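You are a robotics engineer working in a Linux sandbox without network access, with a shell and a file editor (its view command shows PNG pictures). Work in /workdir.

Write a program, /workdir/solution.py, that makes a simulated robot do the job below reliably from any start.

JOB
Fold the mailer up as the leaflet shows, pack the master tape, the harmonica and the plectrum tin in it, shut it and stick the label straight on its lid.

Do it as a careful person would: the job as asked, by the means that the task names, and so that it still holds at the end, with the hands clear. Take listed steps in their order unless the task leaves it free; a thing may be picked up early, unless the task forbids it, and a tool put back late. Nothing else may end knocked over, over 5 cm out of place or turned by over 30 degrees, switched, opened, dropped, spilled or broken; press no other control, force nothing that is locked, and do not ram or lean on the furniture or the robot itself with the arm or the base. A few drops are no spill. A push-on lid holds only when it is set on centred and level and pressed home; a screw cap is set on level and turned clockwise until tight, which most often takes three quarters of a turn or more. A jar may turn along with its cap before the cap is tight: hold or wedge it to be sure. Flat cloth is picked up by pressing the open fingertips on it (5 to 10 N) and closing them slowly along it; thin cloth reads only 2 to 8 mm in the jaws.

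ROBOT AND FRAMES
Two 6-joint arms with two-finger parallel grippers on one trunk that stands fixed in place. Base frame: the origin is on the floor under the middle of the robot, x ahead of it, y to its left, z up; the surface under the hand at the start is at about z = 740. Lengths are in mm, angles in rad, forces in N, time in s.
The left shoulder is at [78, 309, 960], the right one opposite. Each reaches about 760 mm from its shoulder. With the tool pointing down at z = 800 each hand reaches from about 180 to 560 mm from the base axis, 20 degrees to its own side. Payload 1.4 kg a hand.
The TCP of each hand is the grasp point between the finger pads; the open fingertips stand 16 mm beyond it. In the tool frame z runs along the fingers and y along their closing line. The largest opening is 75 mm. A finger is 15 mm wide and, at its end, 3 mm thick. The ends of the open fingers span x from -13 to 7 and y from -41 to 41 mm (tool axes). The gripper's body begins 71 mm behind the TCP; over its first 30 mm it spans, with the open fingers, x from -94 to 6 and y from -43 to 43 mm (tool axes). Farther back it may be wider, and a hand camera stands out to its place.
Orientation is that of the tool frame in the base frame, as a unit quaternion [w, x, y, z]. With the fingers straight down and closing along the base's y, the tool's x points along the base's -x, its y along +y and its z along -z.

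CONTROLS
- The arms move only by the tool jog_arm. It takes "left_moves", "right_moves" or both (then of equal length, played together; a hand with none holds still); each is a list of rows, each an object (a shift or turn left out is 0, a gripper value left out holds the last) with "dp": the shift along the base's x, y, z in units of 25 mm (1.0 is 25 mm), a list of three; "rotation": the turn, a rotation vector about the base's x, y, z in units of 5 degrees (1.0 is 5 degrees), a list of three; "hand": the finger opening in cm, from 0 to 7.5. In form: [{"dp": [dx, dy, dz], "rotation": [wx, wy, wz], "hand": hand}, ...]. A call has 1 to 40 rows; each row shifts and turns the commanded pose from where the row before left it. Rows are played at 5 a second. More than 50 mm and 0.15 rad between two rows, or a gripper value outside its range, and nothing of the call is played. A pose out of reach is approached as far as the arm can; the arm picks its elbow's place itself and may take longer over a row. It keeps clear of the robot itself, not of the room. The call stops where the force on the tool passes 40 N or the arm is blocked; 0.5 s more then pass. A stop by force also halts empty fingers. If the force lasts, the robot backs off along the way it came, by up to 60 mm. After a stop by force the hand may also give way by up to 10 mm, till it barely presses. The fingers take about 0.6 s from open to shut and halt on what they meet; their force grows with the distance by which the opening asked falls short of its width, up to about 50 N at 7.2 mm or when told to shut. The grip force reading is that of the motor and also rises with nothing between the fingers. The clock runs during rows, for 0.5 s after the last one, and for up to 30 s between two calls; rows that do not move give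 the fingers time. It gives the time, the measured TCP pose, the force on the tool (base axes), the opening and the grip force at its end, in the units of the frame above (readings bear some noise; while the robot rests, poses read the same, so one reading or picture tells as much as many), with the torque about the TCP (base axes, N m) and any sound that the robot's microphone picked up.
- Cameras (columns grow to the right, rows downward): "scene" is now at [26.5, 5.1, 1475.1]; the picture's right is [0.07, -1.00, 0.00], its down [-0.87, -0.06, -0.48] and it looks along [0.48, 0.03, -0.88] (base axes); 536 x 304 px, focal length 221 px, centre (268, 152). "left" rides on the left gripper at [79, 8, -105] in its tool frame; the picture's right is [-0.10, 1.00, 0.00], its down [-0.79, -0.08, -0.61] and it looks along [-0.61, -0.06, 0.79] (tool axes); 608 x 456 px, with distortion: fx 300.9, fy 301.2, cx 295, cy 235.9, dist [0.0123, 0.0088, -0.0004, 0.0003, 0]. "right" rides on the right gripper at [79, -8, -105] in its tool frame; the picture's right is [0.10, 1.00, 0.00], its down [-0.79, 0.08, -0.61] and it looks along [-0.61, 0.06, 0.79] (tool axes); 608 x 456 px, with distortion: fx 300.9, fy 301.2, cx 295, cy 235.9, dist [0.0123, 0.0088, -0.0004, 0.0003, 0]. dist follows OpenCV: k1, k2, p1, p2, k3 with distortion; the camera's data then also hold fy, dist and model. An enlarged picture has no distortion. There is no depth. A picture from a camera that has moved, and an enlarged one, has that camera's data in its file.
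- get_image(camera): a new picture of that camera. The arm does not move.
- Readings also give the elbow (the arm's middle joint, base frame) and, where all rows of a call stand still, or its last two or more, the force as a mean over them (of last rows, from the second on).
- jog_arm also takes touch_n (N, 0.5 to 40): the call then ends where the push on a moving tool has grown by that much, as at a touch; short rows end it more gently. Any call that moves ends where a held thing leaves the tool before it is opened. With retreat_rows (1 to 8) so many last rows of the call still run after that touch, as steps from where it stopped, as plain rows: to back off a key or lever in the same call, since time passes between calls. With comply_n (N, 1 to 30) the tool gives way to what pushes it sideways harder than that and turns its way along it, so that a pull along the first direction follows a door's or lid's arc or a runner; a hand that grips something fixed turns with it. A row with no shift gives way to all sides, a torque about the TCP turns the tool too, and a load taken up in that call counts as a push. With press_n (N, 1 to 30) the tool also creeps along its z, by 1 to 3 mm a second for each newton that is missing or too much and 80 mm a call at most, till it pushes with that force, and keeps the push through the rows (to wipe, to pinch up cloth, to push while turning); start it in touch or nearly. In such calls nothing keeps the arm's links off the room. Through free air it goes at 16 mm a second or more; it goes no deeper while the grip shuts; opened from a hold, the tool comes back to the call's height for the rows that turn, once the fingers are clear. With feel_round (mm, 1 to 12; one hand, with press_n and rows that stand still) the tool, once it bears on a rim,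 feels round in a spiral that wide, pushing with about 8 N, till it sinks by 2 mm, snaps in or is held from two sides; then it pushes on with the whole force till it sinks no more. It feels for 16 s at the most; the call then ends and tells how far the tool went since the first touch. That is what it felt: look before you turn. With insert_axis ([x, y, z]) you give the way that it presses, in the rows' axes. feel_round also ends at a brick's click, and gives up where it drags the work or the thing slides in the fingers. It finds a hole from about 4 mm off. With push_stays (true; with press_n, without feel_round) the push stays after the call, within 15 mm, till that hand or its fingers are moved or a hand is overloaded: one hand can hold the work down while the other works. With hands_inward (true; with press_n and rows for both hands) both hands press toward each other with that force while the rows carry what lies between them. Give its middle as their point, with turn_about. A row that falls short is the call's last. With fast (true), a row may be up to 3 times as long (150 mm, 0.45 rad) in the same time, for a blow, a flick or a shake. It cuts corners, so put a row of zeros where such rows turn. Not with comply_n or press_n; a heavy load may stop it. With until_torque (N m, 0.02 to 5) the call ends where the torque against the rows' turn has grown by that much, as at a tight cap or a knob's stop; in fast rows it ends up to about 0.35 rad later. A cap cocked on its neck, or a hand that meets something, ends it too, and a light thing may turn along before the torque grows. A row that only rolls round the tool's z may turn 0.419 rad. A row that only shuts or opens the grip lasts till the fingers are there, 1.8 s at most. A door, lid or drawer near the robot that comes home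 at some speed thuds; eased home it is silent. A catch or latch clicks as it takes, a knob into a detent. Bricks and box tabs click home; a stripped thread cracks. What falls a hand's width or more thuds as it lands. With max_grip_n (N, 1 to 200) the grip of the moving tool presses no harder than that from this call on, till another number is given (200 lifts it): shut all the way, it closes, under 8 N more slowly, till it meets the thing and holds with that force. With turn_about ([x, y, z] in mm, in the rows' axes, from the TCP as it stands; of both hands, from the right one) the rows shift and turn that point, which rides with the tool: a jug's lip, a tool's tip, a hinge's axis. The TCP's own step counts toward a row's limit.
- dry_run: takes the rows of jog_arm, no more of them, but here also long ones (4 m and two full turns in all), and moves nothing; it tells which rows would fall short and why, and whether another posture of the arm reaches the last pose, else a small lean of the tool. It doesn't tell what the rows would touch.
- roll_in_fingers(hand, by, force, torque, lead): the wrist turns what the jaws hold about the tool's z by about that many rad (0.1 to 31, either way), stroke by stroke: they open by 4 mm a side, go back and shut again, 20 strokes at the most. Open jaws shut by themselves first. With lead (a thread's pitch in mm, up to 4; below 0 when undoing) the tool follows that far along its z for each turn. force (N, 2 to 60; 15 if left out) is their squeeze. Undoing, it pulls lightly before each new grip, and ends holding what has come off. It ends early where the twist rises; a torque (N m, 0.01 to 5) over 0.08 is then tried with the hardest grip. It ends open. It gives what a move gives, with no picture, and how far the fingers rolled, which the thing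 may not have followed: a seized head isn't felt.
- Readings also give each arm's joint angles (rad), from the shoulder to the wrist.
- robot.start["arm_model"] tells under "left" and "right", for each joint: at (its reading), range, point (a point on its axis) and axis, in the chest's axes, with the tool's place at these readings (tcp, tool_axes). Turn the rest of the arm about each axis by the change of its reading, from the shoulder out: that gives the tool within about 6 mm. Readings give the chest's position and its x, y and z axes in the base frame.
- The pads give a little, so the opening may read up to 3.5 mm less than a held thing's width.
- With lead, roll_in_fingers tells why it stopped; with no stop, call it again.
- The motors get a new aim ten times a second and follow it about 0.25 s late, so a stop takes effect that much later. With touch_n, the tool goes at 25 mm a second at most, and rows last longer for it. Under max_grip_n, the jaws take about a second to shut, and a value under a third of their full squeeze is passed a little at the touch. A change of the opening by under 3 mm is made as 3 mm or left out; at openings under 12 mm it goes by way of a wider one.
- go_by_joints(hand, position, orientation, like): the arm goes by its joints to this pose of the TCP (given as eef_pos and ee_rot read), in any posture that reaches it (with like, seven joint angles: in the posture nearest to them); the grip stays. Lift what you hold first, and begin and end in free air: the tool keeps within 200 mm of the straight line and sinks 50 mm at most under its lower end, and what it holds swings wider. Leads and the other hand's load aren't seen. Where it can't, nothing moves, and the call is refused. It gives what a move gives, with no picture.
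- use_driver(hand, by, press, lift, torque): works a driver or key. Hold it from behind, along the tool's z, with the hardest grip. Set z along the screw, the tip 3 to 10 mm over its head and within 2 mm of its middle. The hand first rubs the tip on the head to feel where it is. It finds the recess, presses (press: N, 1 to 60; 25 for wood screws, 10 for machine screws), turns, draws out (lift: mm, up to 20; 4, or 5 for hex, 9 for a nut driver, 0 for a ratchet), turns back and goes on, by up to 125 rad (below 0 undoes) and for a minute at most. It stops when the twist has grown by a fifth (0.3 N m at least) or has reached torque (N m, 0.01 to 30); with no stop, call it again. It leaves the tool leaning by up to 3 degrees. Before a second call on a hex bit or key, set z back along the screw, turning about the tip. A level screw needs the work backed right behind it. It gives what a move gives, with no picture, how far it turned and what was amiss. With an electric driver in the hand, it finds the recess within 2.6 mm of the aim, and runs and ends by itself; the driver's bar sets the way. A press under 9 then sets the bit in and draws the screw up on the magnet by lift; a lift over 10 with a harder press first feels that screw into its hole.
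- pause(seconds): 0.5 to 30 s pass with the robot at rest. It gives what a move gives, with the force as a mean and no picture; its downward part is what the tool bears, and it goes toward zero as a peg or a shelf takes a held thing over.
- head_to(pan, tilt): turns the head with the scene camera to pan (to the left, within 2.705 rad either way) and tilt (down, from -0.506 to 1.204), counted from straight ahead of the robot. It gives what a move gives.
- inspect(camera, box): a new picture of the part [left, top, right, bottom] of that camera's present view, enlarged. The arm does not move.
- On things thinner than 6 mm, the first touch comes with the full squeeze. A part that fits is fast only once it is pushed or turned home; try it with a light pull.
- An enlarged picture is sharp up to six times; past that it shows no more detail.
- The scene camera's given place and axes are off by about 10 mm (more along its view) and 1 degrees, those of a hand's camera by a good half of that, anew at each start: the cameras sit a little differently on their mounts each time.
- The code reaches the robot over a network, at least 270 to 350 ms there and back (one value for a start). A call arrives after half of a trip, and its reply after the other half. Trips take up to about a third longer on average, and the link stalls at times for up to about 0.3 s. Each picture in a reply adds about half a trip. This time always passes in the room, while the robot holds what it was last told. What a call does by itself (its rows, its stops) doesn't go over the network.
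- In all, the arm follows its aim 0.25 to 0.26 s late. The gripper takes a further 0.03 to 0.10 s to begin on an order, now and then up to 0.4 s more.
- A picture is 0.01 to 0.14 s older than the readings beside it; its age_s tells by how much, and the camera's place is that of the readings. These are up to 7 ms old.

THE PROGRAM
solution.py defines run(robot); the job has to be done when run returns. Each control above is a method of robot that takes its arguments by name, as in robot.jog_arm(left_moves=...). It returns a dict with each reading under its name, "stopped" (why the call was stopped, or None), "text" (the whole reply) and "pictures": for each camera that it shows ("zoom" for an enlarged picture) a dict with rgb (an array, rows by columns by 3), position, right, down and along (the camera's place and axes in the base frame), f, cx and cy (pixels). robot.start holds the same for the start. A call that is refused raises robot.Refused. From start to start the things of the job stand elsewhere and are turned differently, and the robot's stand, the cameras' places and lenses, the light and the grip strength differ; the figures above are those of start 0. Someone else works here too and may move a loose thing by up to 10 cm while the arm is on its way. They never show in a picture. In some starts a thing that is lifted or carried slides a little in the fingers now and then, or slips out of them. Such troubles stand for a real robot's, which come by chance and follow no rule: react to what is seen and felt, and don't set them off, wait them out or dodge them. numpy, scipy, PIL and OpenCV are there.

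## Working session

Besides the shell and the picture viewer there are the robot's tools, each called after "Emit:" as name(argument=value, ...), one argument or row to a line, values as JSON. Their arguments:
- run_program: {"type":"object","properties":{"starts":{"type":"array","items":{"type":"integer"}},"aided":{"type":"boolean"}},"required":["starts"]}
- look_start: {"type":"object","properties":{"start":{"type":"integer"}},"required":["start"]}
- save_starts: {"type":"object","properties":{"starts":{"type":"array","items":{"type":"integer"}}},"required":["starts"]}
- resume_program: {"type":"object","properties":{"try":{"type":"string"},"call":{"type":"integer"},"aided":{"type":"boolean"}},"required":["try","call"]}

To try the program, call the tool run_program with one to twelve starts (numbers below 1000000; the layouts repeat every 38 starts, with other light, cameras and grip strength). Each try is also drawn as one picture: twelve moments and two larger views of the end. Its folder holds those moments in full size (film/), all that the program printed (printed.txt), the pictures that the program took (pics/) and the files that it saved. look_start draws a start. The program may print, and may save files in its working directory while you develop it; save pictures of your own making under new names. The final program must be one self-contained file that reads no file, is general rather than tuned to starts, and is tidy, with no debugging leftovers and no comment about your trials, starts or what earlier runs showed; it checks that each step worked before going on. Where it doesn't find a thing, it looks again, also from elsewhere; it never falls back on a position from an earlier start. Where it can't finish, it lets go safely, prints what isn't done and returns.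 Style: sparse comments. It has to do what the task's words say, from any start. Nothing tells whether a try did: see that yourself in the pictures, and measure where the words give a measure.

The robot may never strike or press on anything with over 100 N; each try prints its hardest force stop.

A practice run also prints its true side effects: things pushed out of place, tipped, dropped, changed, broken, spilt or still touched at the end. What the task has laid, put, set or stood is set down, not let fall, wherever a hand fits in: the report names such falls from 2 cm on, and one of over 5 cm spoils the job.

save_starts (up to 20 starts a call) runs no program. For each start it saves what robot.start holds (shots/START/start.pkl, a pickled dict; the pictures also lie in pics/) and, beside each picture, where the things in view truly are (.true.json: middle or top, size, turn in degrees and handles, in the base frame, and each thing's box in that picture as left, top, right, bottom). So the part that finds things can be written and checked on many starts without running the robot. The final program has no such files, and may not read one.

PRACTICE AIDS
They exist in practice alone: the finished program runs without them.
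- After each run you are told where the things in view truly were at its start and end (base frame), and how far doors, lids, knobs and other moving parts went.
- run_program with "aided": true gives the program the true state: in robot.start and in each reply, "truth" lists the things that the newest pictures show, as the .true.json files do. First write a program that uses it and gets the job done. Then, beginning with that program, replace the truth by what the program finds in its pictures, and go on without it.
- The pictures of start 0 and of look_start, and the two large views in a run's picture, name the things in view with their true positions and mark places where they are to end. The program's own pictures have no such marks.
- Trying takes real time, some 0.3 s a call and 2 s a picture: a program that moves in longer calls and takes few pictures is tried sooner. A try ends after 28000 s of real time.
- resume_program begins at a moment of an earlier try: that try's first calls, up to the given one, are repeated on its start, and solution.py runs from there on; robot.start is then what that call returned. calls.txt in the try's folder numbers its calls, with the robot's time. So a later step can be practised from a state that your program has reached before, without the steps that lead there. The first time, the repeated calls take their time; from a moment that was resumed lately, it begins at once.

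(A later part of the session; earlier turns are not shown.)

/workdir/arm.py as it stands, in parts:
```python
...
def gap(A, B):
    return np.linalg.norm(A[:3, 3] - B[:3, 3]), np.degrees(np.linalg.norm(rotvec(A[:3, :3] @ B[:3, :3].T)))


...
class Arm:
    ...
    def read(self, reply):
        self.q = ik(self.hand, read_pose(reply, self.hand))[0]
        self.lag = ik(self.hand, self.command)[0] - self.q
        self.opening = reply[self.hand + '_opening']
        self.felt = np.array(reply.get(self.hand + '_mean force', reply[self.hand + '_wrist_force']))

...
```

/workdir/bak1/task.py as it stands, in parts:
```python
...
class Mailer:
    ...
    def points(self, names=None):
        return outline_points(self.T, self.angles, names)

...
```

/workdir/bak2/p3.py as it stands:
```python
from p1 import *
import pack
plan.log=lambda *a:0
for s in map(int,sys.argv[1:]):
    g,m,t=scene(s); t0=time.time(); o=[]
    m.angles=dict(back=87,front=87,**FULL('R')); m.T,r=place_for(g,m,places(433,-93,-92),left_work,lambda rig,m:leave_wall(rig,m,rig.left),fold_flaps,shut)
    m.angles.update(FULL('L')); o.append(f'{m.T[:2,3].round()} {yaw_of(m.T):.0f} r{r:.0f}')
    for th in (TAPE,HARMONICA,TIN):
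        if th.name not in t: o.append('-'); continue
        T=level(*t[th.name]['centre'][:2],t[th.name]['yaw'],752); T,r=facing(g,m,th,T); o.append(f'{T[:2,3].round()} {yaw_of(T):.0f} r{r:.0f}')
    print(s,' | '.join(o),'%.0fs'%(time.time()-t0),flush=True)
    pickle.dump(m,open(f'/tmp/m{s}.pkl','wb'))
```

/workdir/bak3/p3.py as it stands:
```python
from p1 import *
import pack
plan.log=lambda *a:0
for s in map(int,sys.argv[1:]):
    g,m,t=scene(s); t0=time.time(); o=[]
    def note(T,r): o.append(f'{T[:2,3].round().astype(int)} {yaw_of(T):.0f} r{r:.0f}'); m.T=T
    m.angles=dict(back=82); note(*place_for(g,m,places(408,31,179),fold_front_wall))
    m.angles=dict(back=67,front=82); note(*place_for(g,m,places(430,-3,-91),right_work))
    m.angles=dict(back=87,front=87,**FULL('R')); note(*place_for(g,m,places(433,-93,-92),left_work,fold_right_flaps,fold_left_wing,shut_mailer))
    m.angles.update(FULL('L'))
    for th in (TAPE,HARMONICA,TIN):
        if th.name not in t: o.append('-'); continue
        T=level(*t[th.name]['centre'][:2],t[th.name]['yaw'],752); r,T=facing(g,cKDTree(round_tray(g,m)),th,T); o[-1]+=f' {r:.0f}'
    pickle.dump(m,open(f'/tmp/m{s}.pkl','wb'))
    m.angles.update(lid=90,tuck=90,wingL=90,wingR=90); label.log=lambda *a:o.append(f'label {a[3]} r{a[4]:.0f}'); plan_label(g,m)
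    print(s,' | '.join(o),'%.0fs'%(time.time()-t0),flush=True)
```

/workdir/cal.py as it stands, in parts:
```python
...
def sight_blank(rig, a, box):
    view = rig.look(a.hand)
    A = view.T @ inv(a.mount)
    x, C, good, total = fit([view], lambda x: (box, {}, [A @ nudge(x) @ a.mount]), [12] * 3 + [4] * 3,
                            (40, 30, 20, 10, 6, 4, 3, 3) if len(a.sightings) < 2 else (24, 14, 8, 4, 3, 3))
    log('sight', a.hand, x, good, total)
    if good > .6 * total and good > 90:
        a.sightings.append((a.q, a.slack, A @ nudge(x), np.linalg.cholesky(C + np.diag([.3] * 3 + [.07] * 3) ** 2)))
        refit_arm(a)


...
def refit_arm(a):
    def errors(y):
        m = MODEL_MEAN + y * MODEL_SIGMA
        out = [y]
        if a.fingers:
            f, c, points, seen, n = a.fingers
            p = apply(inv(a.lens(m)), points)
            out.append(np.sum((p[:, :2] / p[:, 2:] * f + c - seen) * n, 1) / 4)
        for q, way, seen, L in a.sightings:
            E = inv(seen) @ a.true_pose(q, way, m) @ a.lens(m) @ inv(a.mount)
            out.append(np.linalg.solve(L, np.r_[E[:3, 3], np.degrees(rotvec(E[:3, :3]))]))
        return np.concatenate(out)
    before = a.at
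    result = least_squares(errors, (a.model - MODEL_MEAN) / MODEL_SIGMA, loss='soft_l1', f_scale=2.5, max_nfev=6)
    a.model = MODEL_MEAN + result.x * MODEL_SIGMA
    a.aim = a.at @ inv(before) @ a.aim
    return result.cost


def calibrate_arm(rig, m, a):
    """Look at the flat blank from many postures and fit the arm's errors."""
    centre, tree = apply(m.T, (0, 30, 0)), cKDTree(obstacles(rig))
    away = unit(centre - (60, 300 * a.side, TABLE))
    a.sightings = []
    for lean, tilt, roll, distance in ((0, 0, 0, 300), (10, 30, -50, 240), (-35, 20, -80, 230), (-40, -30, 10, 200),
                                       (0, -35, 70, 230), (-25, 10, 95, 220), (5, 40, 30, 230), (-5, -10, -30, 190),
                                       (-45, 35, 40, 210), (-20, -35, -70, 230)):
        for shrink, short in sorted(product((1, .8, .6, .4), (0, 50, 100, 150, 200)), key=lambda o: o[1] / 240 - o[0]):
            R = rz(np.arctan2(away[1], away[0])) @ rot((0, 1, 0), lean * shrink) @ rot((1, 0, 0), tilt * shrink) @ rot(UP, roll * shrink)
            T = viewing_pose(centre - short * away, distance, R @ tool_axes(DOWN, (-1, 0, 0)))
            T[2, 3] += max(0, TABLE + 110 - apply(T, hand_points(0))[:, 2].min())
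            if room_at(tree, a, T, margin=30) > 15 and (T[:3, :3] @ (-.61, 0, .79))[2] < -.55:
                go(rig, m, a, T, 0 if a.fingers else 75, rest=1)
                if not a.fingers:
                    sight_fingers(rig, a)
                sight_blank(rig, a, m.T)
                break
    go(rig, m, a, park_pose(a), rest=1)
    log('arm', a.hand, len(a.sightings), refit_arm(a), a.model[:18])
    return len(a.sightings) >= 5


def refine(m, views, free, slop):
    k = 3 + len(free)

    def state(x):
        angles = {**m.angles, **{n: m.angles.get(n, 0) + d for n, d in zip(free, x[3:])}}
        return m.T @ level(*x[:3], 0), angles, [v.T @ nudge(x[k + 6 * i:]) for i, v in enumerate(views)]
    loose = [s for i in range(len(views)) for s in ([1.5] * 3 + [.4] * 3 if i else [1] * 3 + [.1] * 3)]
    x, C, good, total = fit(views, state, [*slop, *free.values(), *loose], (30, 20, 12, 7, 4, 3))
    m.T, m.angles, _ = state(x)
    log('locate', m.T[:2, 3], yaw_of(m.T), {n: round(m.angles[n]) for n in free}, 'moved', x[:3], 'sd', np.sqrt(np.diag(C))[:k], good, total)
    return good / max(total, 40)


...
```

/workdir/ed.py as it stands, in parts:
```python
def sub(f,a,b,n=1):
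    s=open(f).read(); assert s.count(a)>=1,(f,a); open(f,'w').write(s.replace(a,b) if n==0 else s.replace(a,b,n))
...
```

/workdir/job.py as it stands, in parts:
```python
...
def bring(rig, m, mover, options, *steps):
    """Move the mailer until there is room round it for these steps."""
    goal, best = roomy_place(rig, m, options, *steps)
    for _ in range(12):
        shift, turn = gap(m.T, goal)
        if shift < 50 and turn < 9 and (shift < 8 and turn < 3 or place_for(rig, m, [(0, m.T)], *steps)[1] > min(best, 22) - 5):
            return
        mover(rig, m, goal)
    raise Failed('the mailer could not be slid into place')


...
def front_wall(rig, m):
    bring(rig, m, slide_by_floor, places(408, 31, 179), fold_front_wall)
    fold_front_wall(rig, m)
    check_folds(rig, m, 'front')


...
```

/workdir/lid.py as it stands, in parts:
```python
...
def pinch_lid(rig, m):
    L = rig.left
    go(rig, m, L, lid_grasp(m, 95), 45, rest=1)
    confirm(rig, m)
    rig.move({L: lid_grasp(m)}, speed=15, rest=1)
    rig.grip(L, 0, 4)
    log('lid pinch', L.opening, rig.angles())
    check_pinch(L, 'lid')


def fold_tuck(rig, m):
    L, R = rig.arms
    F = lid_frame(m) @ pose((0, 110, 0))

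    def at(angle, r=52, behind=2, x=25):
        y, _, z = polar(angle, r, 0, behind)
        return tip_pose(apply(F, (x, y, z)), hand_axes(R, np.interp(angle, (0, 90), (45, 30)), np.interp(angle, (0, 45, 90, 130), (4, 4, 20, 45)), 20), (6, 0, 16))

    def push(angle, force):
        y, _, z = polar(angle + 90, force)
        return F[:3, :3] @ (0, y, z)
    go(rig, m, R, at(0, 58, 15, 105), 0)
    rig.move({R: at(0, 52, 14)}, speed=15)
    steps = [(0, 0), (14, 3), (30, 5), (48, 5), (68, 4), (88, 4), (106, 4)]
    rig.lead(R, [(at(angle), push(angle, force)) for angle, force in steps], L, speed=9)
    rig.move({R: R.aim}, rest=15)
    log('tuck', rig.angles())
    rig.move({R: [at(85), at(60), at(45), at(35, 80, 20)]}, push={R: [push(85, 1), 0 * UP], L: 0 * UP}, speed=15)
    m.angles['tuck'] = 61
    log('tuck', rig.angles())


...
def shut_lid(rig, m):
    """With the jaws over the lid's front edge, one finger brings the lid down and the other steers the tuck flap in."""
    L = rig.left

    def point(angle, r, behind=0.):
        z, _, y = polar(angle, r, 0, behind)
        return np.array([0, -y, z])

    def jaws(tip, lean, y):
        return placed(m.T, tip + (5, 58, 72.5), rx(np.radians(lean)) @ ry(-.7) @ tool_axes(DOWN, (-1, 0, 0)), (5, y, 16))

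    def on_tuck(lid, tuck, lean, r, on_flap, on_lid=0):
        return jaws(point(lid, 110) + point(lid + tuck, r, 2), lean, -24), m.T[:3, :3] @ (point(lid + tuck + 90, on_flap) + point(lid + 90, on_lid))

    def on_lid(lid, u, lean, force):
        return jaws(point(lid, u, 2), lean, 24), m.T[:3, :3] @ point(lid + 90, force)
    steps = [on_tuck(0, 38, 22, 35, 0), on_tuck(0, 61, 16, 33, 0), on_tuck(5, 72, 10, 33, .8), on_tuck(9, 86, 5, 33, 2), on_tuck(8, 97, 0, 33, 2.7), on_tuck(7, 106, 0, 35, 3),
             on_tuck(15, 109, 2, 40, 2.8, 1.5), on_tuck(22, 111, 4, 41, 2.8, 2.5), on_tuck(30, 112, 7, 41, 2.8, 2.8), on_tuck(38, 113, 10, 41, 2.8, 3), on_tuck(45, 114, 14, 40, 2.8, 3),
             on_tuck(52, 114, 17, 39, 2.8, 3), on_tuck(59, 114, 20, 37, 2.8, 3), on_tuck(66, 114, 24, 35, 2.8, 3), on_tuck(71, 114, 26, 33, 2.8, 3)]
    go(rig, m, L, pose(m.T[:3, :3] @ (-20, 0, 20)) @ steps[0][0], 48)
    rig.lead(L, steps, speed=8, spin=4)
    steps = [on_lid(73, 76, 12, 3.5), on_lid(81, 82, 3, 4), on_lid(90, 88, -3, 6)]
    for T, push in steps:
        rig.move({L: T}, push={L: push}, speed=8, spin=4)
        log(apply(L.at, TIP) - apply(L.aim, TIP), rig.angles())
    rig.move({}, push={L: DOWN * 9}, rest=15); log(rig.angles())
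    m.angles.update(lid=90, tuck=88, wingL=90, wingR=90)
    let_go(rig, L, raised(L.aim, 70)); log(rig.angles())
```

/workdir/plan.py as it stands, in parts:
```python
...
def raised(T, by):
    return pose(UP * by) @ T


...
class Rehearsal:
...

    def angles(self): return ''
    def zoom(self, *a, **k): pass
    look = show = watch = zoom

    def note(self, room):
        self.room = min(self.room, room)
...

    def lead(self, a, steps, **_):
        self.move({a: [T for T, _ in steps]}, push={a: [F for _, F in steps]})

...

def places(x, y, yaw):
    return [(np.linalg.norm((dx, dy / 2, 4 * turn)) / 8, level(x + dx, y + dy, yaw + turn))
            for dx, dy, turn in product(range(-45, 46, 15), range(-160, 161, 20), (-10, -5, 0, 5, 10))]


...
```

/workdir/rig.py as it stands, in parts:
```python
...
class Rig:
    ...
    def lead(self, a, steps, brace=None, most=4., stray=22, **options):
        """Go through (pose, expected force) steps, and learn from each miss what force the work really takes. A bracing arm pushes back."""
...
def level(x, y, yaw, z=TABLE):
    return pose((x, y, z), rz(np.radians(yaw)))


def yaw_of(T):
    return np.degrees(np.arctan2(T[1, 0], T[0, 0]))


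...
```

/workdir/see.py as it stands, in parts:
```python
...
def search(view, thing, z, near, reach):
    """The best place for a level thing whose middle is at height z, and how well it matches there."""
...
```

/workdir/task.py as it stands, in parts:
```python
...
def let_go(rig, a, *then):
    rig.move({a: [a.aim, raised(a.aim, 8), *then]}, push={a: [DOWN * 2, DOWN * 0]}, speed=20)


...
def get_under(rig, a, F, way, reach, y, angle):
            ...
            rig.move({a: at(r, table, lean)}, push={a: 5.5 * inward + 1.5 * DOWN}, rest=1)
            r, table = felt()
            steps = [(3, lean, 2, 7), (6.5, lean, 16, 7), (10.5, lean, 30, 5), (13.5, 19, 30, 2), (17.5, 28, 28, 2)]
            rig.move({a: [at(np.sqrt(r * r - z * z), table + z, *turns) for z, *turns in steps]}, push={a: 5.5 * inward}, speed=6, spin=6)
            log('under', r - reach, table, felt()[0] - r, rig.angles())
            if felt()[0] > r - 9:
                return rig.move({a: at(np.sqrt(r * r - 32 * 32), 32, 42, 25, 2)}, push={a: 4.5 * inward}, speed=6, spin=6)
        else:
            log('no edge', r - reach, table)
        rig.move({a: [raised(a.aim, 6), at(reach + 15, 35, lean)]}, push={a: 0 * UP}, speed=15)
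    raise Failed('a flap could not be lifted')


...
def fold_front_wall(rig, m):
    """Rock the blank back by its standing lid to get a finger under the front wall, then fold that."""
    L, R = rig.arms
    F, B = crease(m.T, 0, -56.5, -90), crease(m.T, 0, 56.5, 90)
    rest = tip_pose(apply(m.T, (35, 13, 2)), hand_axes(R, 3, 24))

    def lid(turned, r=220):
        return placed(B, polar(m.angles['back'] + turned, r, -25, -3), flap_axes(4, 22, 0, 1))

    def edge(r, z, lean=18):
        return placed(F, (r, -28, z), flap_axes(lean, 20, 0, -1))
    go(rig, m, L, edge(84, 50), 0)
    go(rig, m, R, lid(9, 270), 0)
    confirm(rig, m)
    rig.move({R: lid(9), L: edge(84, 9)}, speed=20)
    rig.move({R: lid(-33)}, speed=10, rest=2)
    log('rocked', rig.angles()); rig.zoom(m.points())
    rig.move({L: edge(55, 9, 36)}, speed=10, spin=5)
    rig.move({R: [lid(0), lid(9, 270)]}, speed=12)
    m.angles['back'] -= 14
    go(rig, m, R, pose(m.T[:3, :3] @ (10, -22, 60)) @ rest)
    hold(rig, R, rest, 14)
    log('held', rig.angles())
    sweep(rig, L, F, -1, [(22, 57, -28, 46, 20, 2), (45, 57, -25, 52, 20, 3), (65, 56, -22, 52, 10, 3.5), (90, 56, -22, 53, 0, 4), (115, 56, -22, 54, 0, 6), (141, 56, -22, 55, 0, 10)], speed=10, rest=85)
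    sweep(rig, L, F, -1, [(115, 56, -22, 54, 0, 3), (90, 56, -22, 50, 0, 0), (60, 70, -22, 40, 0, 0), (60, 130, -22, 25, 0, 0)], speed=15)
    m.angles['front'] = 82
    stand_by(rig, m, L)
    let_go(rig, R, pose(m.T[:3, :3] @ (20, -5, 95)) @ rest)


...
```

```bash
cd /workdir && cat dev2.py p1.py lg.sh ends.sh ed.py; ls runs | tail -30; ls runs/082_start*/ | head -30
```

```text
import pickle, os, time, sys
import rig as R_
from rig import *
np.set_printoptions(precision=1, suppress=True, linewidth=200)
def log(*a):
    f=sys._getframe(1)
    if type(f.f_locals.get('rig')).__name__=='Rehearsal': return
    with open('log.txt', 'a') as f: print(*[round(float(x),2) if isinstance(x,(float,np.floating)) else x for x in a], file=f)
R_.log=log
SHORT={'mailer front wall':'front','mailer back wall':'back','mailer lid':'lid','mailer tuck flap':'tuck'}
for s_,n_ in (('left','L'),('right','R')):
    for a_,b_ in (('outer wall','outer'),('wall top','top'),('inner wall','inner'),('front ear','fear'),('back ear','bear'),('lid wing','wing')): SHORT[f'mailer {s_} {a_}']=b_+n_
def rundir(run):
    import glob
    return f'/workdir/runs/{run}' if os.path.isdir(f'/workdir/runs/{run}') else sorted(glob.glob(f'/workdir/runs/{run}*'))[-1]
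class DevRig(Rig):
    def __init__(self, robot):
        self.n=0; self.rec=[]; self.truth={t['name']:t for t in robot.start.get('truth',[])}; self.views=[]
        super().__init__(robot)
    def call(self,name,**k):
        r=super().call(name,**k); self.n+=1
        for t in r.get('truth',[]): self.truth[t['name']]=dict(t,n=self.n)
        if r.get('stopped'): log('STOPPED',self.n,r['stopped'])
        if name=='jog_arm':
            for l in r['text'].split('\n'):
                if not l.startswith(('stops so far','stopped in','truth','time','left_','right_','chest','head','left joints','right joints')): log('  TEXT',self.n,l[:200])
        return r
    def look(self,*a,**k):
        v=super().look(*a,**k)
        self.views.append(dict(n=self.n,cam=a[0],T=v.T.copy(),f=v.f,c=v.c,k=v.k,rgb=v.rgb,hidden=v.hidden,wood=v.wood,truth=dict(self.truth),arms=[(x.at,x.opening,x.q) for x in self.arms]))
        return v
    def play(self,*a,**k):
        try: super().play(*a,**k)
        finally: self.note()
    def note(self):
        import check
        A=[check.arm_balls(x.hand,x.at,x.opening) for x in self.arms]; d=check.ball_gap(A[0][0],A[1][0]); mg=[np.degrees(min((x.q-Q_LOW).min(),(Q_HIGH-x.q).min())) for x in self.arms]
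        if d<30 or min(mg)<4: log('  TIGHT',self.n,'hands',round(d),'joint margins',np.array(mg))
        self.rec.append(dict(n=self.n,t=self.reply['time'],arms=[dict(q=x.q,lag=x.lag,at=x.at,aim=x.aim,felt=x.felt,push=x.push,way=x.way,cmd=x.command) for x in self.arms],reply={a:b for a,b in self.reply.items() if a not in('pictures','truth')}))
    def show(self,a,tag=''):
        log(tag,self.n,a.hand[0],'tip',apply(a.at,TIP),'err',apply(a.at,TIP)-apply(a.aim,TIP),'lag',np.degrees(a.lag),'F',a.felt,'open',a.opening)
    def watch(self,tag): self.look('left')
    def angles(self):
        t=self.truth.get('mailer',{}); c=t.get('centre',[0,0,0])
        return (f"@{c[0]:.0f},{c[1]:.0f},{c[2]-741:.0f},{t.get('yaw',0):.0f} " if t.get('n',0)>=self.n-1 else '')+' '.join(f"{SHORT[n]}={t['now']}" for n, t in sorted(self.truth.items()) if 'now' in t and n in SHORT and t.get('n',0)>=self.n-1 and abs(t['now'])>.15)
    def dump(self):
        pickle.dump(self.rec,open('rec.pkl','wb')); pickle.dump(self.views,open('views.pkl','wb'))
    def checkpoint(self,tag,**extra):
        d={k:v for k,v in self.__dict__.items() if k not in('robot','rec','views')}
        pickle.dump((d,extra),open(f'cp_{tag}.pkl','wb')); log('CHECKPOINT',tag,'call',self.n,'t',self.reply['time'])
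    @classmethod
    def restore(cls,robot,run,tag):
        import glob
        d,extra=pickle.load(open(rundir(run)+f'/cp_{tag}.pkl','rb'))
        self=cls.__new__(cls); self.__dict__.update(d); self.robot=robot; self.rec=[]; self.views=[]
        for a in self.arms: a.lost=a.contact is TIP or np.allclose(a.contact,TIP); a.contact=TIP if a.lost else RAIL
        extra['m'].doubts=[]
        if not hasattr(extra['m'],'latched'): extra['m'].latched=[h for h in HANDS if extra['m'].angles.get('outer'+h[0].upper(),0)>75]
        if run[:3]<='076': self.tray_home=None; self.clicks=d.get('clicks',0)
        return self,extra
def load_view(d):
    v=View(dict(rgb=d['rgb'],position=d['T'][:3,3],right=d['T'][:3,0],down=d['T'][:3,1],along=d['T'][:3,2],f=d['f'][0],fy=d['f'][1],cx=d['c'][0]+.5,cy=d['c'][1]+.5,dist=d['k']))
    v.hidden=d['hidden']; v.wood=d.get('wood'); return v

def tool_at(box,point,z,x,tip=TIP):
    R=box[:3,:3]@tool_axes(z,x)
    return pose(apply(box,point)-R@np.array(tip,float),R)
from c3 import *
import time,sys
import see, room, plan, cal, task, lid, pack, label, job
from job import *
for mod in (see, room, cal, task, lid, pack, label, job): mod.log=lambda *a:0
plan.log=print
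def scene(s):
    g,v=start_view(s); survey(g,v); t=layout(s); g.truth={}
    if len(g.things['leaflet'])<2000: g.things['leaflet']=np.vstack([g.things['leaflet'],filled(block((800,801),(-200,200),(740,1100)))])
    a=np.array(t['master tape']['centre']); h=np.array(t['harmonica']['centre'])
    p=t.get('purple post tray'); note_tray(g,level(*p['centre'][:2],p['yaw']-90*(p['size'][0]>200),748) if p else level(*h[:2],np.degrees(np.arctan2(*(a-h)[1::-1]))+90,748))
    note_label(g,level(*t['label']['centre'][:2],t['label']['yaw'],815))
    return g,Mailer(level(*t['mailer']['centre'][:2],t['mailer']['yaw'])),t
FULL=lambda n:{k+n:90 for k in ('outer','top','inner','fear','bear')}
if __name__=='__main__':
  for s in map(int,sys.argv[1:]):
    g,m,t=scene(s); t0=time.time(); o=[]
    plan.log=lambda *a:o.append(f'{a[2].round().astype(int)} {a[3]:.0f} r{a[5]:.0f}' if a[0]=='place' else f'({a[1]}/{a[2]} {a[5]:.0f} {a[6]:.0f} {a[7]:.0f})')
    goal,_=place_for(g,m,places(408,71,179),fold_back_wall); worst=99; tree=cKDTree(obstacles(g))
    for _ in range(9):
        if gap(goal,m.T)[0]<1 and gap(goal,m.T)[1]<1: break
        path=slide_path(g,m,goal); end,poses=press_spots(g,m,path)
        for T in path[:len(poses[g.left])-1]: m.T=T; worst=min(worst,tree.query(m.cloud())[0].min())
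    o.append(f'w{worst:.0f}')
    print(s,' | '.join(o),'%.0fs'%(time.time()-t0),flush=True)
#!/bin/bash
d=runs/$1; [ -n "$1" -a -d $d ] || d=$(ls -d runs/${1}* | tail -1); echo $d; grep -v ^travel $d/log.txt | sed -E 's/ (fear|bear|outer|top|inner)[LR]=[-0-9.]+//g'
#!/bin/bash
# ends.sh RUN N: last N log lines of each start
for d in runs/${1}*; do echo "#### $d"; grep -v '^travel' $d/log.txt | grep -v '^sight' | tail -${2:-4} | cut -c1-${3:-230}; done
def sub(f,a,b,n=1):
    s=open(f).read(); assert s.count(a)>=1,(f,a); open(f,'w').write(s.replace(a,b) if n==0 else s.replace(a,b,n))
def cut(f,a,b,new):
    s=open(f).read(); i=s.index(a); j=len(s) if b is None else s.index(b,i+1); open(f,'w').write(s[:i]+new+s[j:])
080_start50
080_start59
080_start63
080_start66
080_start68
080_start9
081_start77
081_start81
081_start82
081_start83
081_start84
081_start86
081_start89
081_start91
081_start92
081_start93
081_start95
081_start96
082_start100
082_start102
082_start103
082_start105
082_start107
082_start108
082_start110
082_start111
082_start113
082_start63
082_start95
082_start99
runs/082_start100/:
calls.txt
cp_back.pkl
cp_front.pkl
cp_look.pkl
cp_right.pkl
film
film.png
log.txt
pics
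printed.txt
rec.pkl
solution.py
views.pkl

runs/082_start102/:
calls.txt
cp_back.pkl
cp_front.pkl
cp_look.pkl
cp_right.pkl
film
film.png
log.txt
pics
printed.txt
rec.pkl
solution.py
views.pkl
```

```bash
cd /workdir && ./lg.sh 082_start108 | grep -v "^sight\|^   truth" | sed -n '/== front/,/CHECKPOINT front/p' | cut -c1-200 | head -70
```

```text
== front
place 595 [408. -69.] 174.0 room 25
passing 209.01
locate [365.9   8.8] -168.19 {} moved [-0.6  0.7  0. ] sd [1.2 1.1 0.2] 544 577
locate [419.9 -75.3] -171.79 {} moved [-12.5   5.   14.2] sd [1.6 1.3 0.2] 682 1029
locate [419.6 -75.3] -171.63 {} moved [ 0.3 -0.   0.2] sd [1.4 1.2 0.2] 338 620
locate [413.8 -70.9] -172.24 {} moved [-6.   1.3 13.8] sd [1.6 1.3 0.2] 666 1009
locate [412.6 -70.8] -172.05 {} moved [ 1.2 -0.3  0.2] sd [1.4 1.2 0.2] 344 625
locate [413.3 -70.8] -172.23 {} moved [-5.5  1.2 13.8] sd [1.5 1.3 0.2] 677 1016
locate [413.2 -71.4] -172.19 {} moved [0.2 0.6 0. ] sd [1.4 1.2 0.2] 348 627
locate [413.4 -70.8] -172.24 {} moved [-5.5  1.3 13.8] sd [1.5 1.3 0.2] 678 1018
locate [413.2 -71.1] -172.14 {} moved [0.2 0.3 0.1] sd [1.6 1.2 0.2] 352 625
locate [411.8 -70.1] -172.34 {} moved [-3.9  0.7 13.7] sd [1.5 1.3 0.2] 673 1022
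locate [411.8 -70.4] -172.17 {} moved [0.1 0.2 0.2] sd [1.4 1.2 0.2] 347 625
locate [412.1 -69.9] -172.33 {} moved [-4.2  0.5 13.7] sd [1.6 1.3 0.2] 677 1023
locate [411.4 -71. ] -172.29 {} moved [0.9 1.  0. ] sd [1.4 1.2 0.2] 352 627
locate [410.4 -69. ] -172.47 {} moved [-2.4 -0.2 13.5] sd [1.6 1.3 0.2] 669 1021
locate [409.8 -69.6] -172.35 {} moved [0.6 0.5 0.1] sd [1.4 1.2 0.2] 350 626
locate [408.4 -70. ] -172.6 {} moved [-0.5  0.9 13.4] sd [1.5 1.3 0.2] 657 1015
locate [408.8 -70. ] -172.44 {} moved [-0.4  0.1  0.2] sd [1.6 1.2 0.3] 341 625
locate [418.7 -66.3] -172.97 {} moved [-10.4  -3.8  13. ] sd [1.6 1.3 0.2] 673 1004
locate [418.9 -66.4] -172.84 {} moved [-0.2  0.2  0.1] sd [1.5 1.2 0.2] 357 639
locate [408.8 -72.2] -173.47 {} moved [-1.1  3.1 12.5] sd [1.6 1.3 0.2] 672 1027
locate [409.2 -71.9] -173.24 {} moved [-0.5 -0.2  0.2] sd [1.5 1.2 0.3] 347 624
locate [410.3 -69.4] -173.5 {} moved [-2.3  0.2 12.5] sd [1.6 1.3 0.2] 651 1027
locate [410.4 -69.8] -173.3 {} moved [-0.1  0.3  0.2] sd [1.4 1.2 0.3] 353 627
locate [407.9 -68.8] -173.57 {} moved [ 0.1 -0.2 12.4] sd [1.6 1.3 0.2] 657 1016
FAILED the mailer could not be slid into place ['front_wall:102', 'bring:82'] @414,-73,0,-174 back=74.4 wingL=-1.2 lid=-0.2 tuck=-1.2
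locate [408.1 -68.6] -173.58 {} moved [-0.1 -0.2 -0. ] sd [1.6 1.3 0.2] 665 1011
place 595 [408. -69.] 174.0 room 25
passing 197.69
locate [408.2 -68.9] -173.43 {} moved [-0.1  0.3  0.2] sd [1.4 1.2 0.3] 340 615
locate [418.6 -73.8] -174.13 {} moved [-11.    3.7  11.9] sd [1.6 1.3 0.2] 657 1020
locate [418.6 -73.9] -173.96 {} moved [0.  0.1 0.2] sd [1.4 1.2 0.2] 348 625
locate [415.  -70.9] -174.25 {} moved [-7.2  1.2 11.8] sd [1.6 1.3 0.2] 663 1026
locate [414.9 -71.1] -174.09 {} moved [0.1 0.1 0.2] sd [1.4 1.2 0.3] 343 619
locate [413.8 -70.7] -174.26 {} moved [-5.9  1.  11.7] sd [1.6 1.3 0.2] 650 1015
locate [413.7 -71. ] -174.13 {} moved [0.1 0.3 0.1] sd [1.4 1.2 0.2] 340 615
locate [412.2 -69.3] -174.38 {} moved [-4.2 -0.2 11.6] sd [1.6 1.3 0.2] 651 1020
locate [412. -69.] -174.14 {} moved [ 0.2 -0.2  0.2] sd [1.6 1.2 0.3] 345 616
locate [412.  -69.5] -174.38 {} moved [-4.   0.  11.6] sd [1.6 1.3 0.2] 659 1014
locate [411.9 -69.5] -174.18 {} moved [0.  0.1 0.2] sd [1.4 1.2 0.3] 339 615
locate [411.6 -69.4] -174.36 {} moved [-3.7 -0.  11.6] sd [1.6 1.3 0.2] 652 1025
locate [411.6 -69.2] -174.15 {} moved [ 0.  -0.1  0.2] sd [1.4 1.2 0.3] 341 622
locate [410.3 -68.9] -174.41 {} moved [-2.3 -0.4 11.6] sd [1.6 1.3 0.2] 646 1010
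locate [410.1 -69.1] -174.25 {} moved [0.3 0.2 0.2] sd [1.4 1.2 0.3] 338 616
locate [407.1 -68.2] -174.46 {} moved [ 1.  -0.7 11.5] sd [1.5 1.3 0.2] 655 1020
locate [406.7 -67.7] -174.32 {} moved [ 0.4 -0.6  0.1] sd [1.6 1.2 0.3] 316 613
locate [420.6 -73.3] -175.22 {} moved [-13.    3.   10.8] sd [1.6 1.3 0.2] 657 1020
locate [420.9 -73.3] -175.02 {} moved [-0.3  0.   0.2] sd [1.4 1.2 0.2] 348 625
locate [415.8 -72.1] -175.43 {} moved [-8.1  2.3 10.6] sd [1.6 1.3 0.2] 659 1026
locate [415.6 -72.2] -175.26 {} moved [0.2 0.1 0.2] sd [1.4 1.2 0.2] 345 634
locate [414.  -70.9] -175.46 {} moved [-6.2  1.3 10.5] sd [1.6 1.3 0.2] 654 1012
locate [413.9 -71.2] -175.32 {} moved [0.1 0.3 0.1] sd [1.4 1.2 0.2] 339 615
locate [410.8 -68.6] -175.52 {} moved [-2.7 -0.6 10.5] sd [1.6 1.3 0.2] 658 1025
FAILED the mailer could not be slid into place ['front_wall:102', 'bring:82'] @416,-73,0,-176 back=72.9 wingL=-1.1 lid=-0.3 tuck=-1.1
  TIGHT 422 hands 498 joint margins [ 1.2 35.1]
  TIGHT 423 hands 521 joint margins [1.1 7.8]
locate [410.7 -68.6] -175.49 {} moved [ 0.1 -0.1  0. ] sd [1.8 1.6 0.2] 516 776
place 595 [408. -69.] 174.0 room 25
passing 199.74
locate [410.4 -69.2] -175.53 {} moved [ 0.3  0.5 -0. ] sd [1.5 1.3 0.2] 337 597
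locate [407.5 -69.4] -175.81 {} moved [ 0.5  0.4 10.2] sd [1.6 1.4 0.2] 637 992
locate [406.7 -68.7] -175.63 {} moved [ 0.8 -0.8  0.2] sd [1.4 1.3 0.2] 331 586
locate [418.8 -63.5] -176.28 {} moved [-10.1  -6.6   9.7] sd [1.6 1.4 0.2] 647 986
locate [418.7 -63.1] -176.12 {} moved [ 0.  -0.4  0.2] sd [1.5 1.3 0.2] 328 590
locate [404.4 -75. ] -177.03 {} moved [2.9 6.3 9. ] sd [1.6 1.4 0.2] 639 1003
place 1 [404.4 -75. ] -177.03 room 25
locate [405.6 -73.1] -176.71 {} moved [-1.3 -1.8  0.3] sd [1.5 1.2 0.2] 391 592
rocked @410,-82,18,-177 back=66.9 front=0.2 wingL=-1.1 lid=-0.3 tuck=-1.1
```

```bash
cd /workdir && ./lg.sh 082_start103 | grep -v "^sight" | sed -n '/== front/,/CHECKPOINT front/p' | cut -c1-220 | head -50; grep -h "^rocked" runs/08[0-2]*/log.txt | sed -E 's/ (fear|bear|outer|top|inner|wing)[LR]=[-0-9.]+//g' | cut -c1-120
```

```text
== front
place 595 [393.  -9.] 179.0 room 25
passing 203.88
locate [390.  63.] -174.77 {} moved [-0.1  0.4  0.1] sd [1.2 1.1 0.2] 596 649
locate [395.3 -11.5] -176.41 {} moved [-2.3  2.4  4.6] sd [1.5 1.2 0.2] 686 979
   truth [407.0, -2.0, 741.0] -175.0 @407,-2,0,-175 back=77.3 front=0.2 wingL=0.2 tuck=-1.2
place 1 [395.3 -11.5] -176.41 room 25
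locate [395.  -11.1] -176.28 {} moved [ 0.3 -0.3  0.1] sd [1.5 1.2 0.2] 388 549
rocked @407,-3,5,-175 front=0.2 wingL=0.2 lid=-0.8 tuck=-1.2
held @407,-19,0,-175 back=61.1 front=0.7 lid=-0.8
  TIGHT 137 hands 24 joint margins [43.5 66.6]
sweep (141, 56, -22, 55, 0, 10) @407,-19,0,-175 back=61.1 front=0.7
sweep (60, 130, -22, 25, 0, 0) @407,-19,0,-175 back=61.1 front=0.7 lid=-0.8
locate [394.8 -27.2] -176.4 {'back': 62, 'lid': -2, 'front': 66} moved [ 1.5 15.7  0. ] sd [1.4 1.2 0.2 0.9 1.2 1.5] 805 1120
locate [395.2 -27.5] -176.41 {'back': 62, 'lid': -3, 'front': 1} moved [ 1.1 16.  -0. ] sd [1.2 1.2 0.2 0.8 1.2 0.6] 979 1061
   truth [407.0, -19.0, 741.0] -175.0 @407,-19,0,-175 back=61.1 front=0.7 wingL=0.2 lid=-0.8 tuck=-1.2
FAILED a panel did not stay folded ['front_wall:104', 'check_folds:91'] @407,-19,0,-175 back=61.1 front=0.7 wingL=0.2 lid=-0.8 tuck=-1.2
locate [394.9 -28. ] -176.44 {} moved [ 0.4  0.5 -0. ] sd [1.2 1.1 0.2] 989 1069
   truth [407.0, -19.0, 741.0] -175.0 @407,-19,0,-175 back=61.1 front=0.7 wingL=0.2 lid=-0.8 tuck=-1.2
place 595 [393.  -9.] 179.0 room 25
passing 166.69
place 1 [394.9 -28. ] -176.44 room 25
locate [394.7 -28.3] -176.27 {} moved [0.3 0.3 0.2] sd [1.1 1.  0.2] 605 653
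rocked @409,-45,47,-175 back=61.1 front=0.7 wingL=0.2 lid=-0.8 tuck=-1.2
held @408,-22,0,-176 back=64.1 front=14.4 lid=-0.3
  TIGHT 168 hands 29 joint margins [40.8 63.2]
sweep (141, 56, -22, 55, 0, 10) @409,-23,0,-177 back=64.1 front=134.5 lid=-0.3
sweep (60, 130, -22, 25, 0, 0) @409,-23,0,-177 back=64.1 front=79.8 lid=-0.3
locate [396.7 -32.1] -178.06 {'back': 55, 'lid': -6, 'front': 81} moved [-1.5  4.2 -1.6] sd [1.7 1.3 0.2 2.6 3.7 0.8] 626 1101
locate [396.8 -32. ] -178.08 {'back': 55, 'lid': -6, 'front': 3} moved [-1.6  4.2 -1.6] sd [1.7 1.4 0.2 2.5 3.6 3.8] 448 1098
   truth [409.0, -23.0, 741.0] -177.0 @409,-23,0,-177 back=62.1 front=79.6 wingL=0.2 lid=-1.4 tuck=-0.3
CHECKPOINT front call 176 t 414.2
rocked @407,24,17,175 back=66.4 tuck=-1.2
rocked @399,33,17,179 back=66.5 tuck=-1.2
rocked @411,28,17,180 back=66.0 tuck=-1.2
rocked @413,18,16,-179 back=66.7 tuck=-1.2
rocked @422,30,16,-172 back=66.0 tuck=-1.2
rocked @416,-20,16,179 back=67.0 tuck=-1.2
rocked @424,29,17,-176 back=66.6 tuck=-1.2
rocked @422,-4,18,-177 back=66.2 tuck=-1.2
rocked @398,-73,16,-174 back=67.3 tuck=-1.2
rocked @426,27,17,-177 back=66.1 front=0.2 tuck=-1.2
rocked @406,-6,16,180 back=66.6 tuck=-1.2
rocked @402,61,17,-178 front=0.3 tuck=-1.2
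rocked @410,0,17,-175 back=66.5 tuck=-1.2
rocked @414,22,15,173 back=66.4 tuck=-1.2
rocked @404,32,17,-175 back=66.5 tuck=-1.2
rocked @418,25,17,-173 tuck=-1.1
rocked @414,-17,17,179 tuck=-1.2
rocked @413,-66,16,176 back=66.3 tuck=-0.7
rocked @413,-23,16,179 back=66.7 tuck=-1.2
rocked @425,-28,17,180 back=65.5 tuck=-0.9
rocked @432,-30,16,179 back=66.4 tuck=-1.2
rocked @427,36,16,-179 back=66.5 front=0.2 tuck=-1.2
rocked @409,3,16,-175 back=66.7 tuck=-1.2
rocked @408,23,16,178 back=66.7 tuck=-1.2
rocked @410,15,17,-177 back=66.3 tuck=-1.2
rocked @420,26,17,-179 back=66.0 tuck=-1.2
rocked @407,-3,5,-175 front=0.2 lid=-0.8 tuck=-1.2
rocked @409,-45,47,-175 back=61.1 front=0.7 lid=-0.8 tuck=-1.2
rocked @407,-54,17,-173 back=66.3 tuck=-1.3
rocked @402,26,17,-179 back=66.2 tuck=-1.2
rocked @410,-82,18,-177 back=66.9 front=0.2 lid=-0.3 tuck=-1.1
rocked @414,33,16,179 back=66.6 tuck=-1.2
rocked @412,-75,16,-177 back=66.6 tuck=-1.2
rocked @409,-30,16,-180 back=65.7 tuck=-1.2
rocked @397,-74,16,-175 back=67.0 tuck=-1.2
rocked @407,23,16,-175 back=66.4 lid=-0.2 tuck=-1.2
rocked @417,-43,18,-176 back=66.4 tuck=-1.2
```

```bash
cd /workdir && mkdir -p bak6 && cp kin.py model.py arm.py rig.py geo.py see.py room.py plan.py cal.py task.py lid.py pack.py label.py job.py bak6/ && python3 - <<'E'
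from ed import *
sub('plan.py',"def lead(self, a, steps, **_):","def lead(self, a, steps, *_, **__):")
sub('plan.py',"def places(x, y, yaw):","def places(x, y, yaw, turns=(-10, -5, 0, 5, 10)):")
sub('plan.py',"range(-160, 161, 20), (-10, -5, 0, 5, 10))]","range(-160, 161, 20), turns)]")
sub('job.py',"""    for _ in range(12):
        shift, turn = gap(m.T, goal)""","""    for _ in range(12):
        if mover is slide_by_floor:
            goal = level(*goal[:2, 3], yaw_of(m.T))
        shift, turn = gap(m.T, goal)""")
sub('job.py',"places(408, 31, 179), fold_front_wall)","places(408, 31, yaw_of(m.T), (0,)), fold_front_wall)")
E
cat p3.py; cat c3.py | head -30
```

```text
from p1 import *
import pack
plan.log=lambda *a:0
def aside(g,m,o):
    pl,room=plan_tray(g,m,tray_shifts(g,range(-90,61,30),range(-130,-69,20),(0,-130))); o.append(f'ASIDE{(pl[1]-g.tray)[:2,3].round()} r{room:.0f}')
    g.tray_home=g.tray; note_tray(g,pl[1])
for s in map(int,sys.argv[1:]):
    g,m,t=scene(s); t0=time.time(); o=[]
    def stage(opts,*steps):
        T,r=place_for(g,m,opts,*steps); tray=cKDTree(g.things['tray']); ps=min(tray.query(Mailer(P,m.angles).cloud())[0].min() for P in slide_path(g,m,T))
        if min(r,ps+4)<=14 and g.tray_home is None:
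            o.append(f'(r{r:.0f} p{ps:.0f})'); aside(g,m,o); T,r=place_for(g,m,opts,*steps)
        tree=cKDTree(obstacles(g)); ps=min(tree.query(Mailer(P,m.angles).cloud())[0].min() for P in slide_path(g,m,T))
        o.append(f'{T[0,3]:.0f},{T[1,3]:.0f},{yaw_of(T):.0f} r{r:.0f}'+(f' p{ps:.0f}' if ps<15 else '')); m.T=T
    stage(places(408,71,179),fold_back_wall)
    m.angles=dict(back=82); stage(places(408,31,179),fold_front_wall)
    m.angles=dict(back=67,front=82); stage(places(430,-3,-91),right_work)
    m.angles=dict(back=87,front=87,**FULL('R')); stage(places(420,-75,-92),left_work)
    m.angles.update(FULL('L'))
    things=np.vstack([obstacles(g),tray_solid(g.tray if g.tray_home is None else g.tray_home)])
    m.T,r=place_for(g,m,places(433,-93,-92),fold_right_flaps,fold_left_wing,shut_mailer,things=things); T=m.T; o.append(f'{T[0,3]:.0f},{T[1,3]:.0f},{yaw_of(T):.0f} r{r:.0f}')
    m.angles.update(lid=90,tuck=90,wingL=90,wingR=90); label.log=lambda *a:o.append(f'label r{a[4]:.0f}') if a[0]=='label plan' else 0; plan_label(g,m)
    print(s,' | '.join(o),'%.0fs'%(time.time()-t0),flush=True)
from layouts import *
from see import *
class FakeRobot:
    def __init__(s,st): s.start=st
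    def get_image(s,camera): return {'pictures':{camera:s.start['pictures'][camera]}}
def start_view(s):
    st=pickle.load(open(f'shots/{s}/start.pkl','rb')); g=Rig(FakeRobot(st)); return g,g.look('scene')
def largest(mask,size):
    mask=cv2.morphologyEx(mask.astype('u1'),cv2.MORPH_OPEN,np.ones((size,size)))
    n,parts,stats,_=cv2.connectedComponentsWithStats(mask)
    return (parts==1+stats[1:,4].argmax()) if n>1 else mask>0
if __name__=='__main__':
  tiles=[]
  for s in range(0,38,2):
    g,v=start_view(s); P=grid((50,-1000),(1300,1000),10,TABLE); uv=v.project(P); ins=v.inside(uv)
    tint=v.tint-v.wood
    wood=(np.abs(tint[...,0])<.14)&(np.abs(tint[...,1])<.035)&(tint[...,2]>-.45)
    W=(v.sample(wood.astype('f4'),uv)>.5)&ins
    Wh=(v.sample(v.weighed(white=1),uv)>.5)&ins
    im=cv2.remap(v.rgb,uv[...,0].astype('f4'),uv[...,1].astype('f4'),cv2.INTER_LINEAR)
    o=im.copy(); o[W]=(255,255,0); o[Wh]=(255,0,0)
    tiles.append(np.vstack([x.transpose(1,0,2)[::-1,::-1] for x in (im,o)]))
  tiles+=[tiles[0]*0]
  cv2.imwrite('view/a.png',cv2.resize(np.vstack([np.hstack(tiles[i:i+7]) for i in (0,7)]),None,fx=1.3,fy=1.3)[...,::-1])
```

```bash
cd /workdir && timeout 400 python3 p3.py 3 18 2>&1 | tail -8
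```

```text
3 438,171,-176 r22 p11 | 408,31,179 r25 | 445,137,-91 r19 | 420,-15,-92 r25 | 418,-13,-92 r25 | label r8 11s
18 (r7 p13) | ASIDE[   0. -130.] r25 | 408,51,179 r25 | 408,11,179 r25 | 430,-3,-91 r25 | 435,-95,-92 r25 | 418,-53,-97 r25 | label r10 9s
```

```bash
cd /workdir && python3 - <<'E'
from ed import *
sub('task.py',"log('rocked', rig.angles()); rig.zoom(m.points())","log('rocked', rig.angles())")
sub('lid.py',"rest=15); log(rig.angles())","rest=15)\n    log(rig.angles())")
sub('lid.py',"let_go(rig, L, raised(L.aim, 70)); log(rig.angles())","let_go(rig, L, raised(L.aim, 70))\n    log(rig.angles())")
sub('cal.py',"    log('arm', a.hand, len(a.sightings), refit_arm(a), a.model[:18])","    refit_arm(a)\n    log('arm', a.hand, len(a.sightings), a.model[:18])")
sub('cal.py',"    a.aim = a.at @ inv(before) @ a.aim\n    return result.cost\n","    a.aim = a.at @ inv(before) @ a.aim\n")
sub('task.py',"""        else:
            log('no edge', r - reach, table)
""","""        log('no edge', r - reach, table)
""")
sub('plan.py',"""    def angles(self): return ''
    def zoom(self, *a, **k): pass
    look = show = watch = zoom

""","""    def angles(self): return ''  # dev

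""")
sub('cal.py',"    x, C, good, total = fit(views, state, [*slop","    x, _, good, total = fit(views, state, [*slop")
sub('cal.py',"'moved', x[:3], 'sd', np.sqrt(np.diag(C))[:k], good, total)","'moved', x[:3], good, total)")
E
cat > build.py <<'E'
import ast, re, sys
PARTS = [('Geometry and kinematics', ['kin']), ('The mailer and pictures of it', ['model']), ('Arms', ['arm', 'rig', 'geo']),
         ('Finding things', ['see', 'room']), ('Planning', ['plan']), ('Calibrating and keeping track of the mailer', ['cal']),
         ('Walls', ['task']), ('Lid', ['lid']), ('Packing', ['pack']), ('Label', ['label']), ('The job', ['job'])]
HEAD = '''"""Fold the mailer, pack the master tape, the harmonica and the plectrum tin, shut it and label it.

Lengths are in mm and forces in N; poses are 4 x 4 matrices. The flat blank serves as the target on which
the cameras and the arms are calibrated. Each step is rehearsed to find a place with room for it, done,
and checked before the next one begins.
"""
import re
from collections import namedtuple
from contextlib import suppress
from copy import copy
from functools import cached_property, lru_cache, partial
from itertools import product

import cv2
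import numpy as np
from scipy.ndimage import map_coordinates
from scipy.optimize import least_squares
from scipy.spatial import cKDTree
from scipy.spatial.transform import Rotation as Rot
'''
def strip(name):
    src = open(name + '.py').read(); lines = src.split('\n'); drop = set()
    for n in ast.walk(ast.parse(src)):
        if isinstance(n, (ast.Import, ast.ImportFrom)) or isinstance(n, ast.FunctionDef) and n.name == 'log' or \
           isinstance(n, ast.Expr) and isinstance(n.value, ast.Call) and getattr(n.value.func, 'id', '') == 'log':
            assert lines[n.lineno - 1][:n.col_offset].strip() == '' and lines[n.end_lineno - 1][n.end_col_offset:].strip() == '', (name, n.lineno)
            drop |= set(range(n.lineno - 1, n.end_lineno))
    return '\n'.join(l for i, l in enumerate(lines) if i not in drop and not l.endswith('# dev')).strip()
out = HEAD + ''.join('\n\n# ' + title + '\n\n' + '\n\n\n'.join(map(strip, mods)) + '\n' for title, mods in PARTS)
out = re.sub(r'\n{4,}', '\n\n\n', out)
out = re.sub(r'\n\n\n( +\S)', r'\n\n\1', out)
out = re.sub(r'(# [^\n]*)\n\n(def |class )', r'\1\n\n\2', out)
tree = ast.parse(out)
loads = {n.id for n in ast.walk(tree) if isinstance(n, ast.Name) and isinstance(n.ctx, ast.Load)} | {n.attr for n in ast.walk(tree) if isinstance(n, ast.Attribute) and isinstance(n.ctx, ast.Load)}
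tops = [n.name for n in tree.body if isinstance(n, (ast.FunctionDef, ast.ClassDef))] + [x.id for n in tree.body if isinstance(n, ast.Assign) for t in n.targets for x in ast.walk(t) if isinstance(x, ast.Name)]
tops += [a.asname or a.name for n in tree.body if isinstance(n, (ast.Import, ast.ImportFrom)) for a in n.names]
print('twice:', {t for t in tops if tops.count(t) > 1})
print('unused:', [t for t in tops + [f.name for c in tree.body if isinstance(c, ast.ClassDef) for f in c.body if isinstance(f, ast.FunctionDef)] if t not in loads and t not in ('run', '__init__')])
print('unread attributes:', {n.attr for n in ast.walk(tree) if isinstance(n, ast.Attribute) and isinstance(n.ctx, ast.Store)} - loads)
import builtins
for f in [n for c in tree.body for n in (c.body if isinstance(c, ast.ClassDef) else [c]) if isinstance(n, ast.FunctionDef)]:
    st = {n.id for n in ast.walk(f) if isinstance(n, ast.Name) and isinstance(n.ctx, ast.Store)} | {n.arg for n in ast.walk(f) if isinstance(n, ast.arg)} | {n.name for n in ast.walk(f) if isinstance(n, (ast.FunctionDef, ast.ExceptHandler))}
    ld = {n.id for n in ast.walk(f) if isinstance(n, ast.Name) and isinstance(n.ctx, ast.Load)}
    un = st - ld - {'_', '__', 'self', f.name, None}; und = ld - st - set(tops) - set(dir(builtins))
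    if un or und: print(f.name, 'unused', un, 'UNDEFINED' * bool(und), und or '')
print('lines', out.count('\n'), 'long', sum(len(l) > 150 for l in out.split('\n')), 'max', max(map(len, out.split('\n'))), [w for w in ('truth', 'log(', 'open(', 'angles()') if re.search(r'(?<![\w.])' + re.escape(w), out) or '.' + w in out and w != 'log('])
open(sys.argv[1] if len(sys.argv) > 1 else 'final.py', 'w').write(out)
E
python3 build.py
```

```text
twice: set()
unused: ['on_level']
unread attributes: {'__class__'}
shows_inside unused {'T'}  
plan_label unused {'room'}  
stick_label unused {'R'}  
lines 2188 long 12 max 203 []
```

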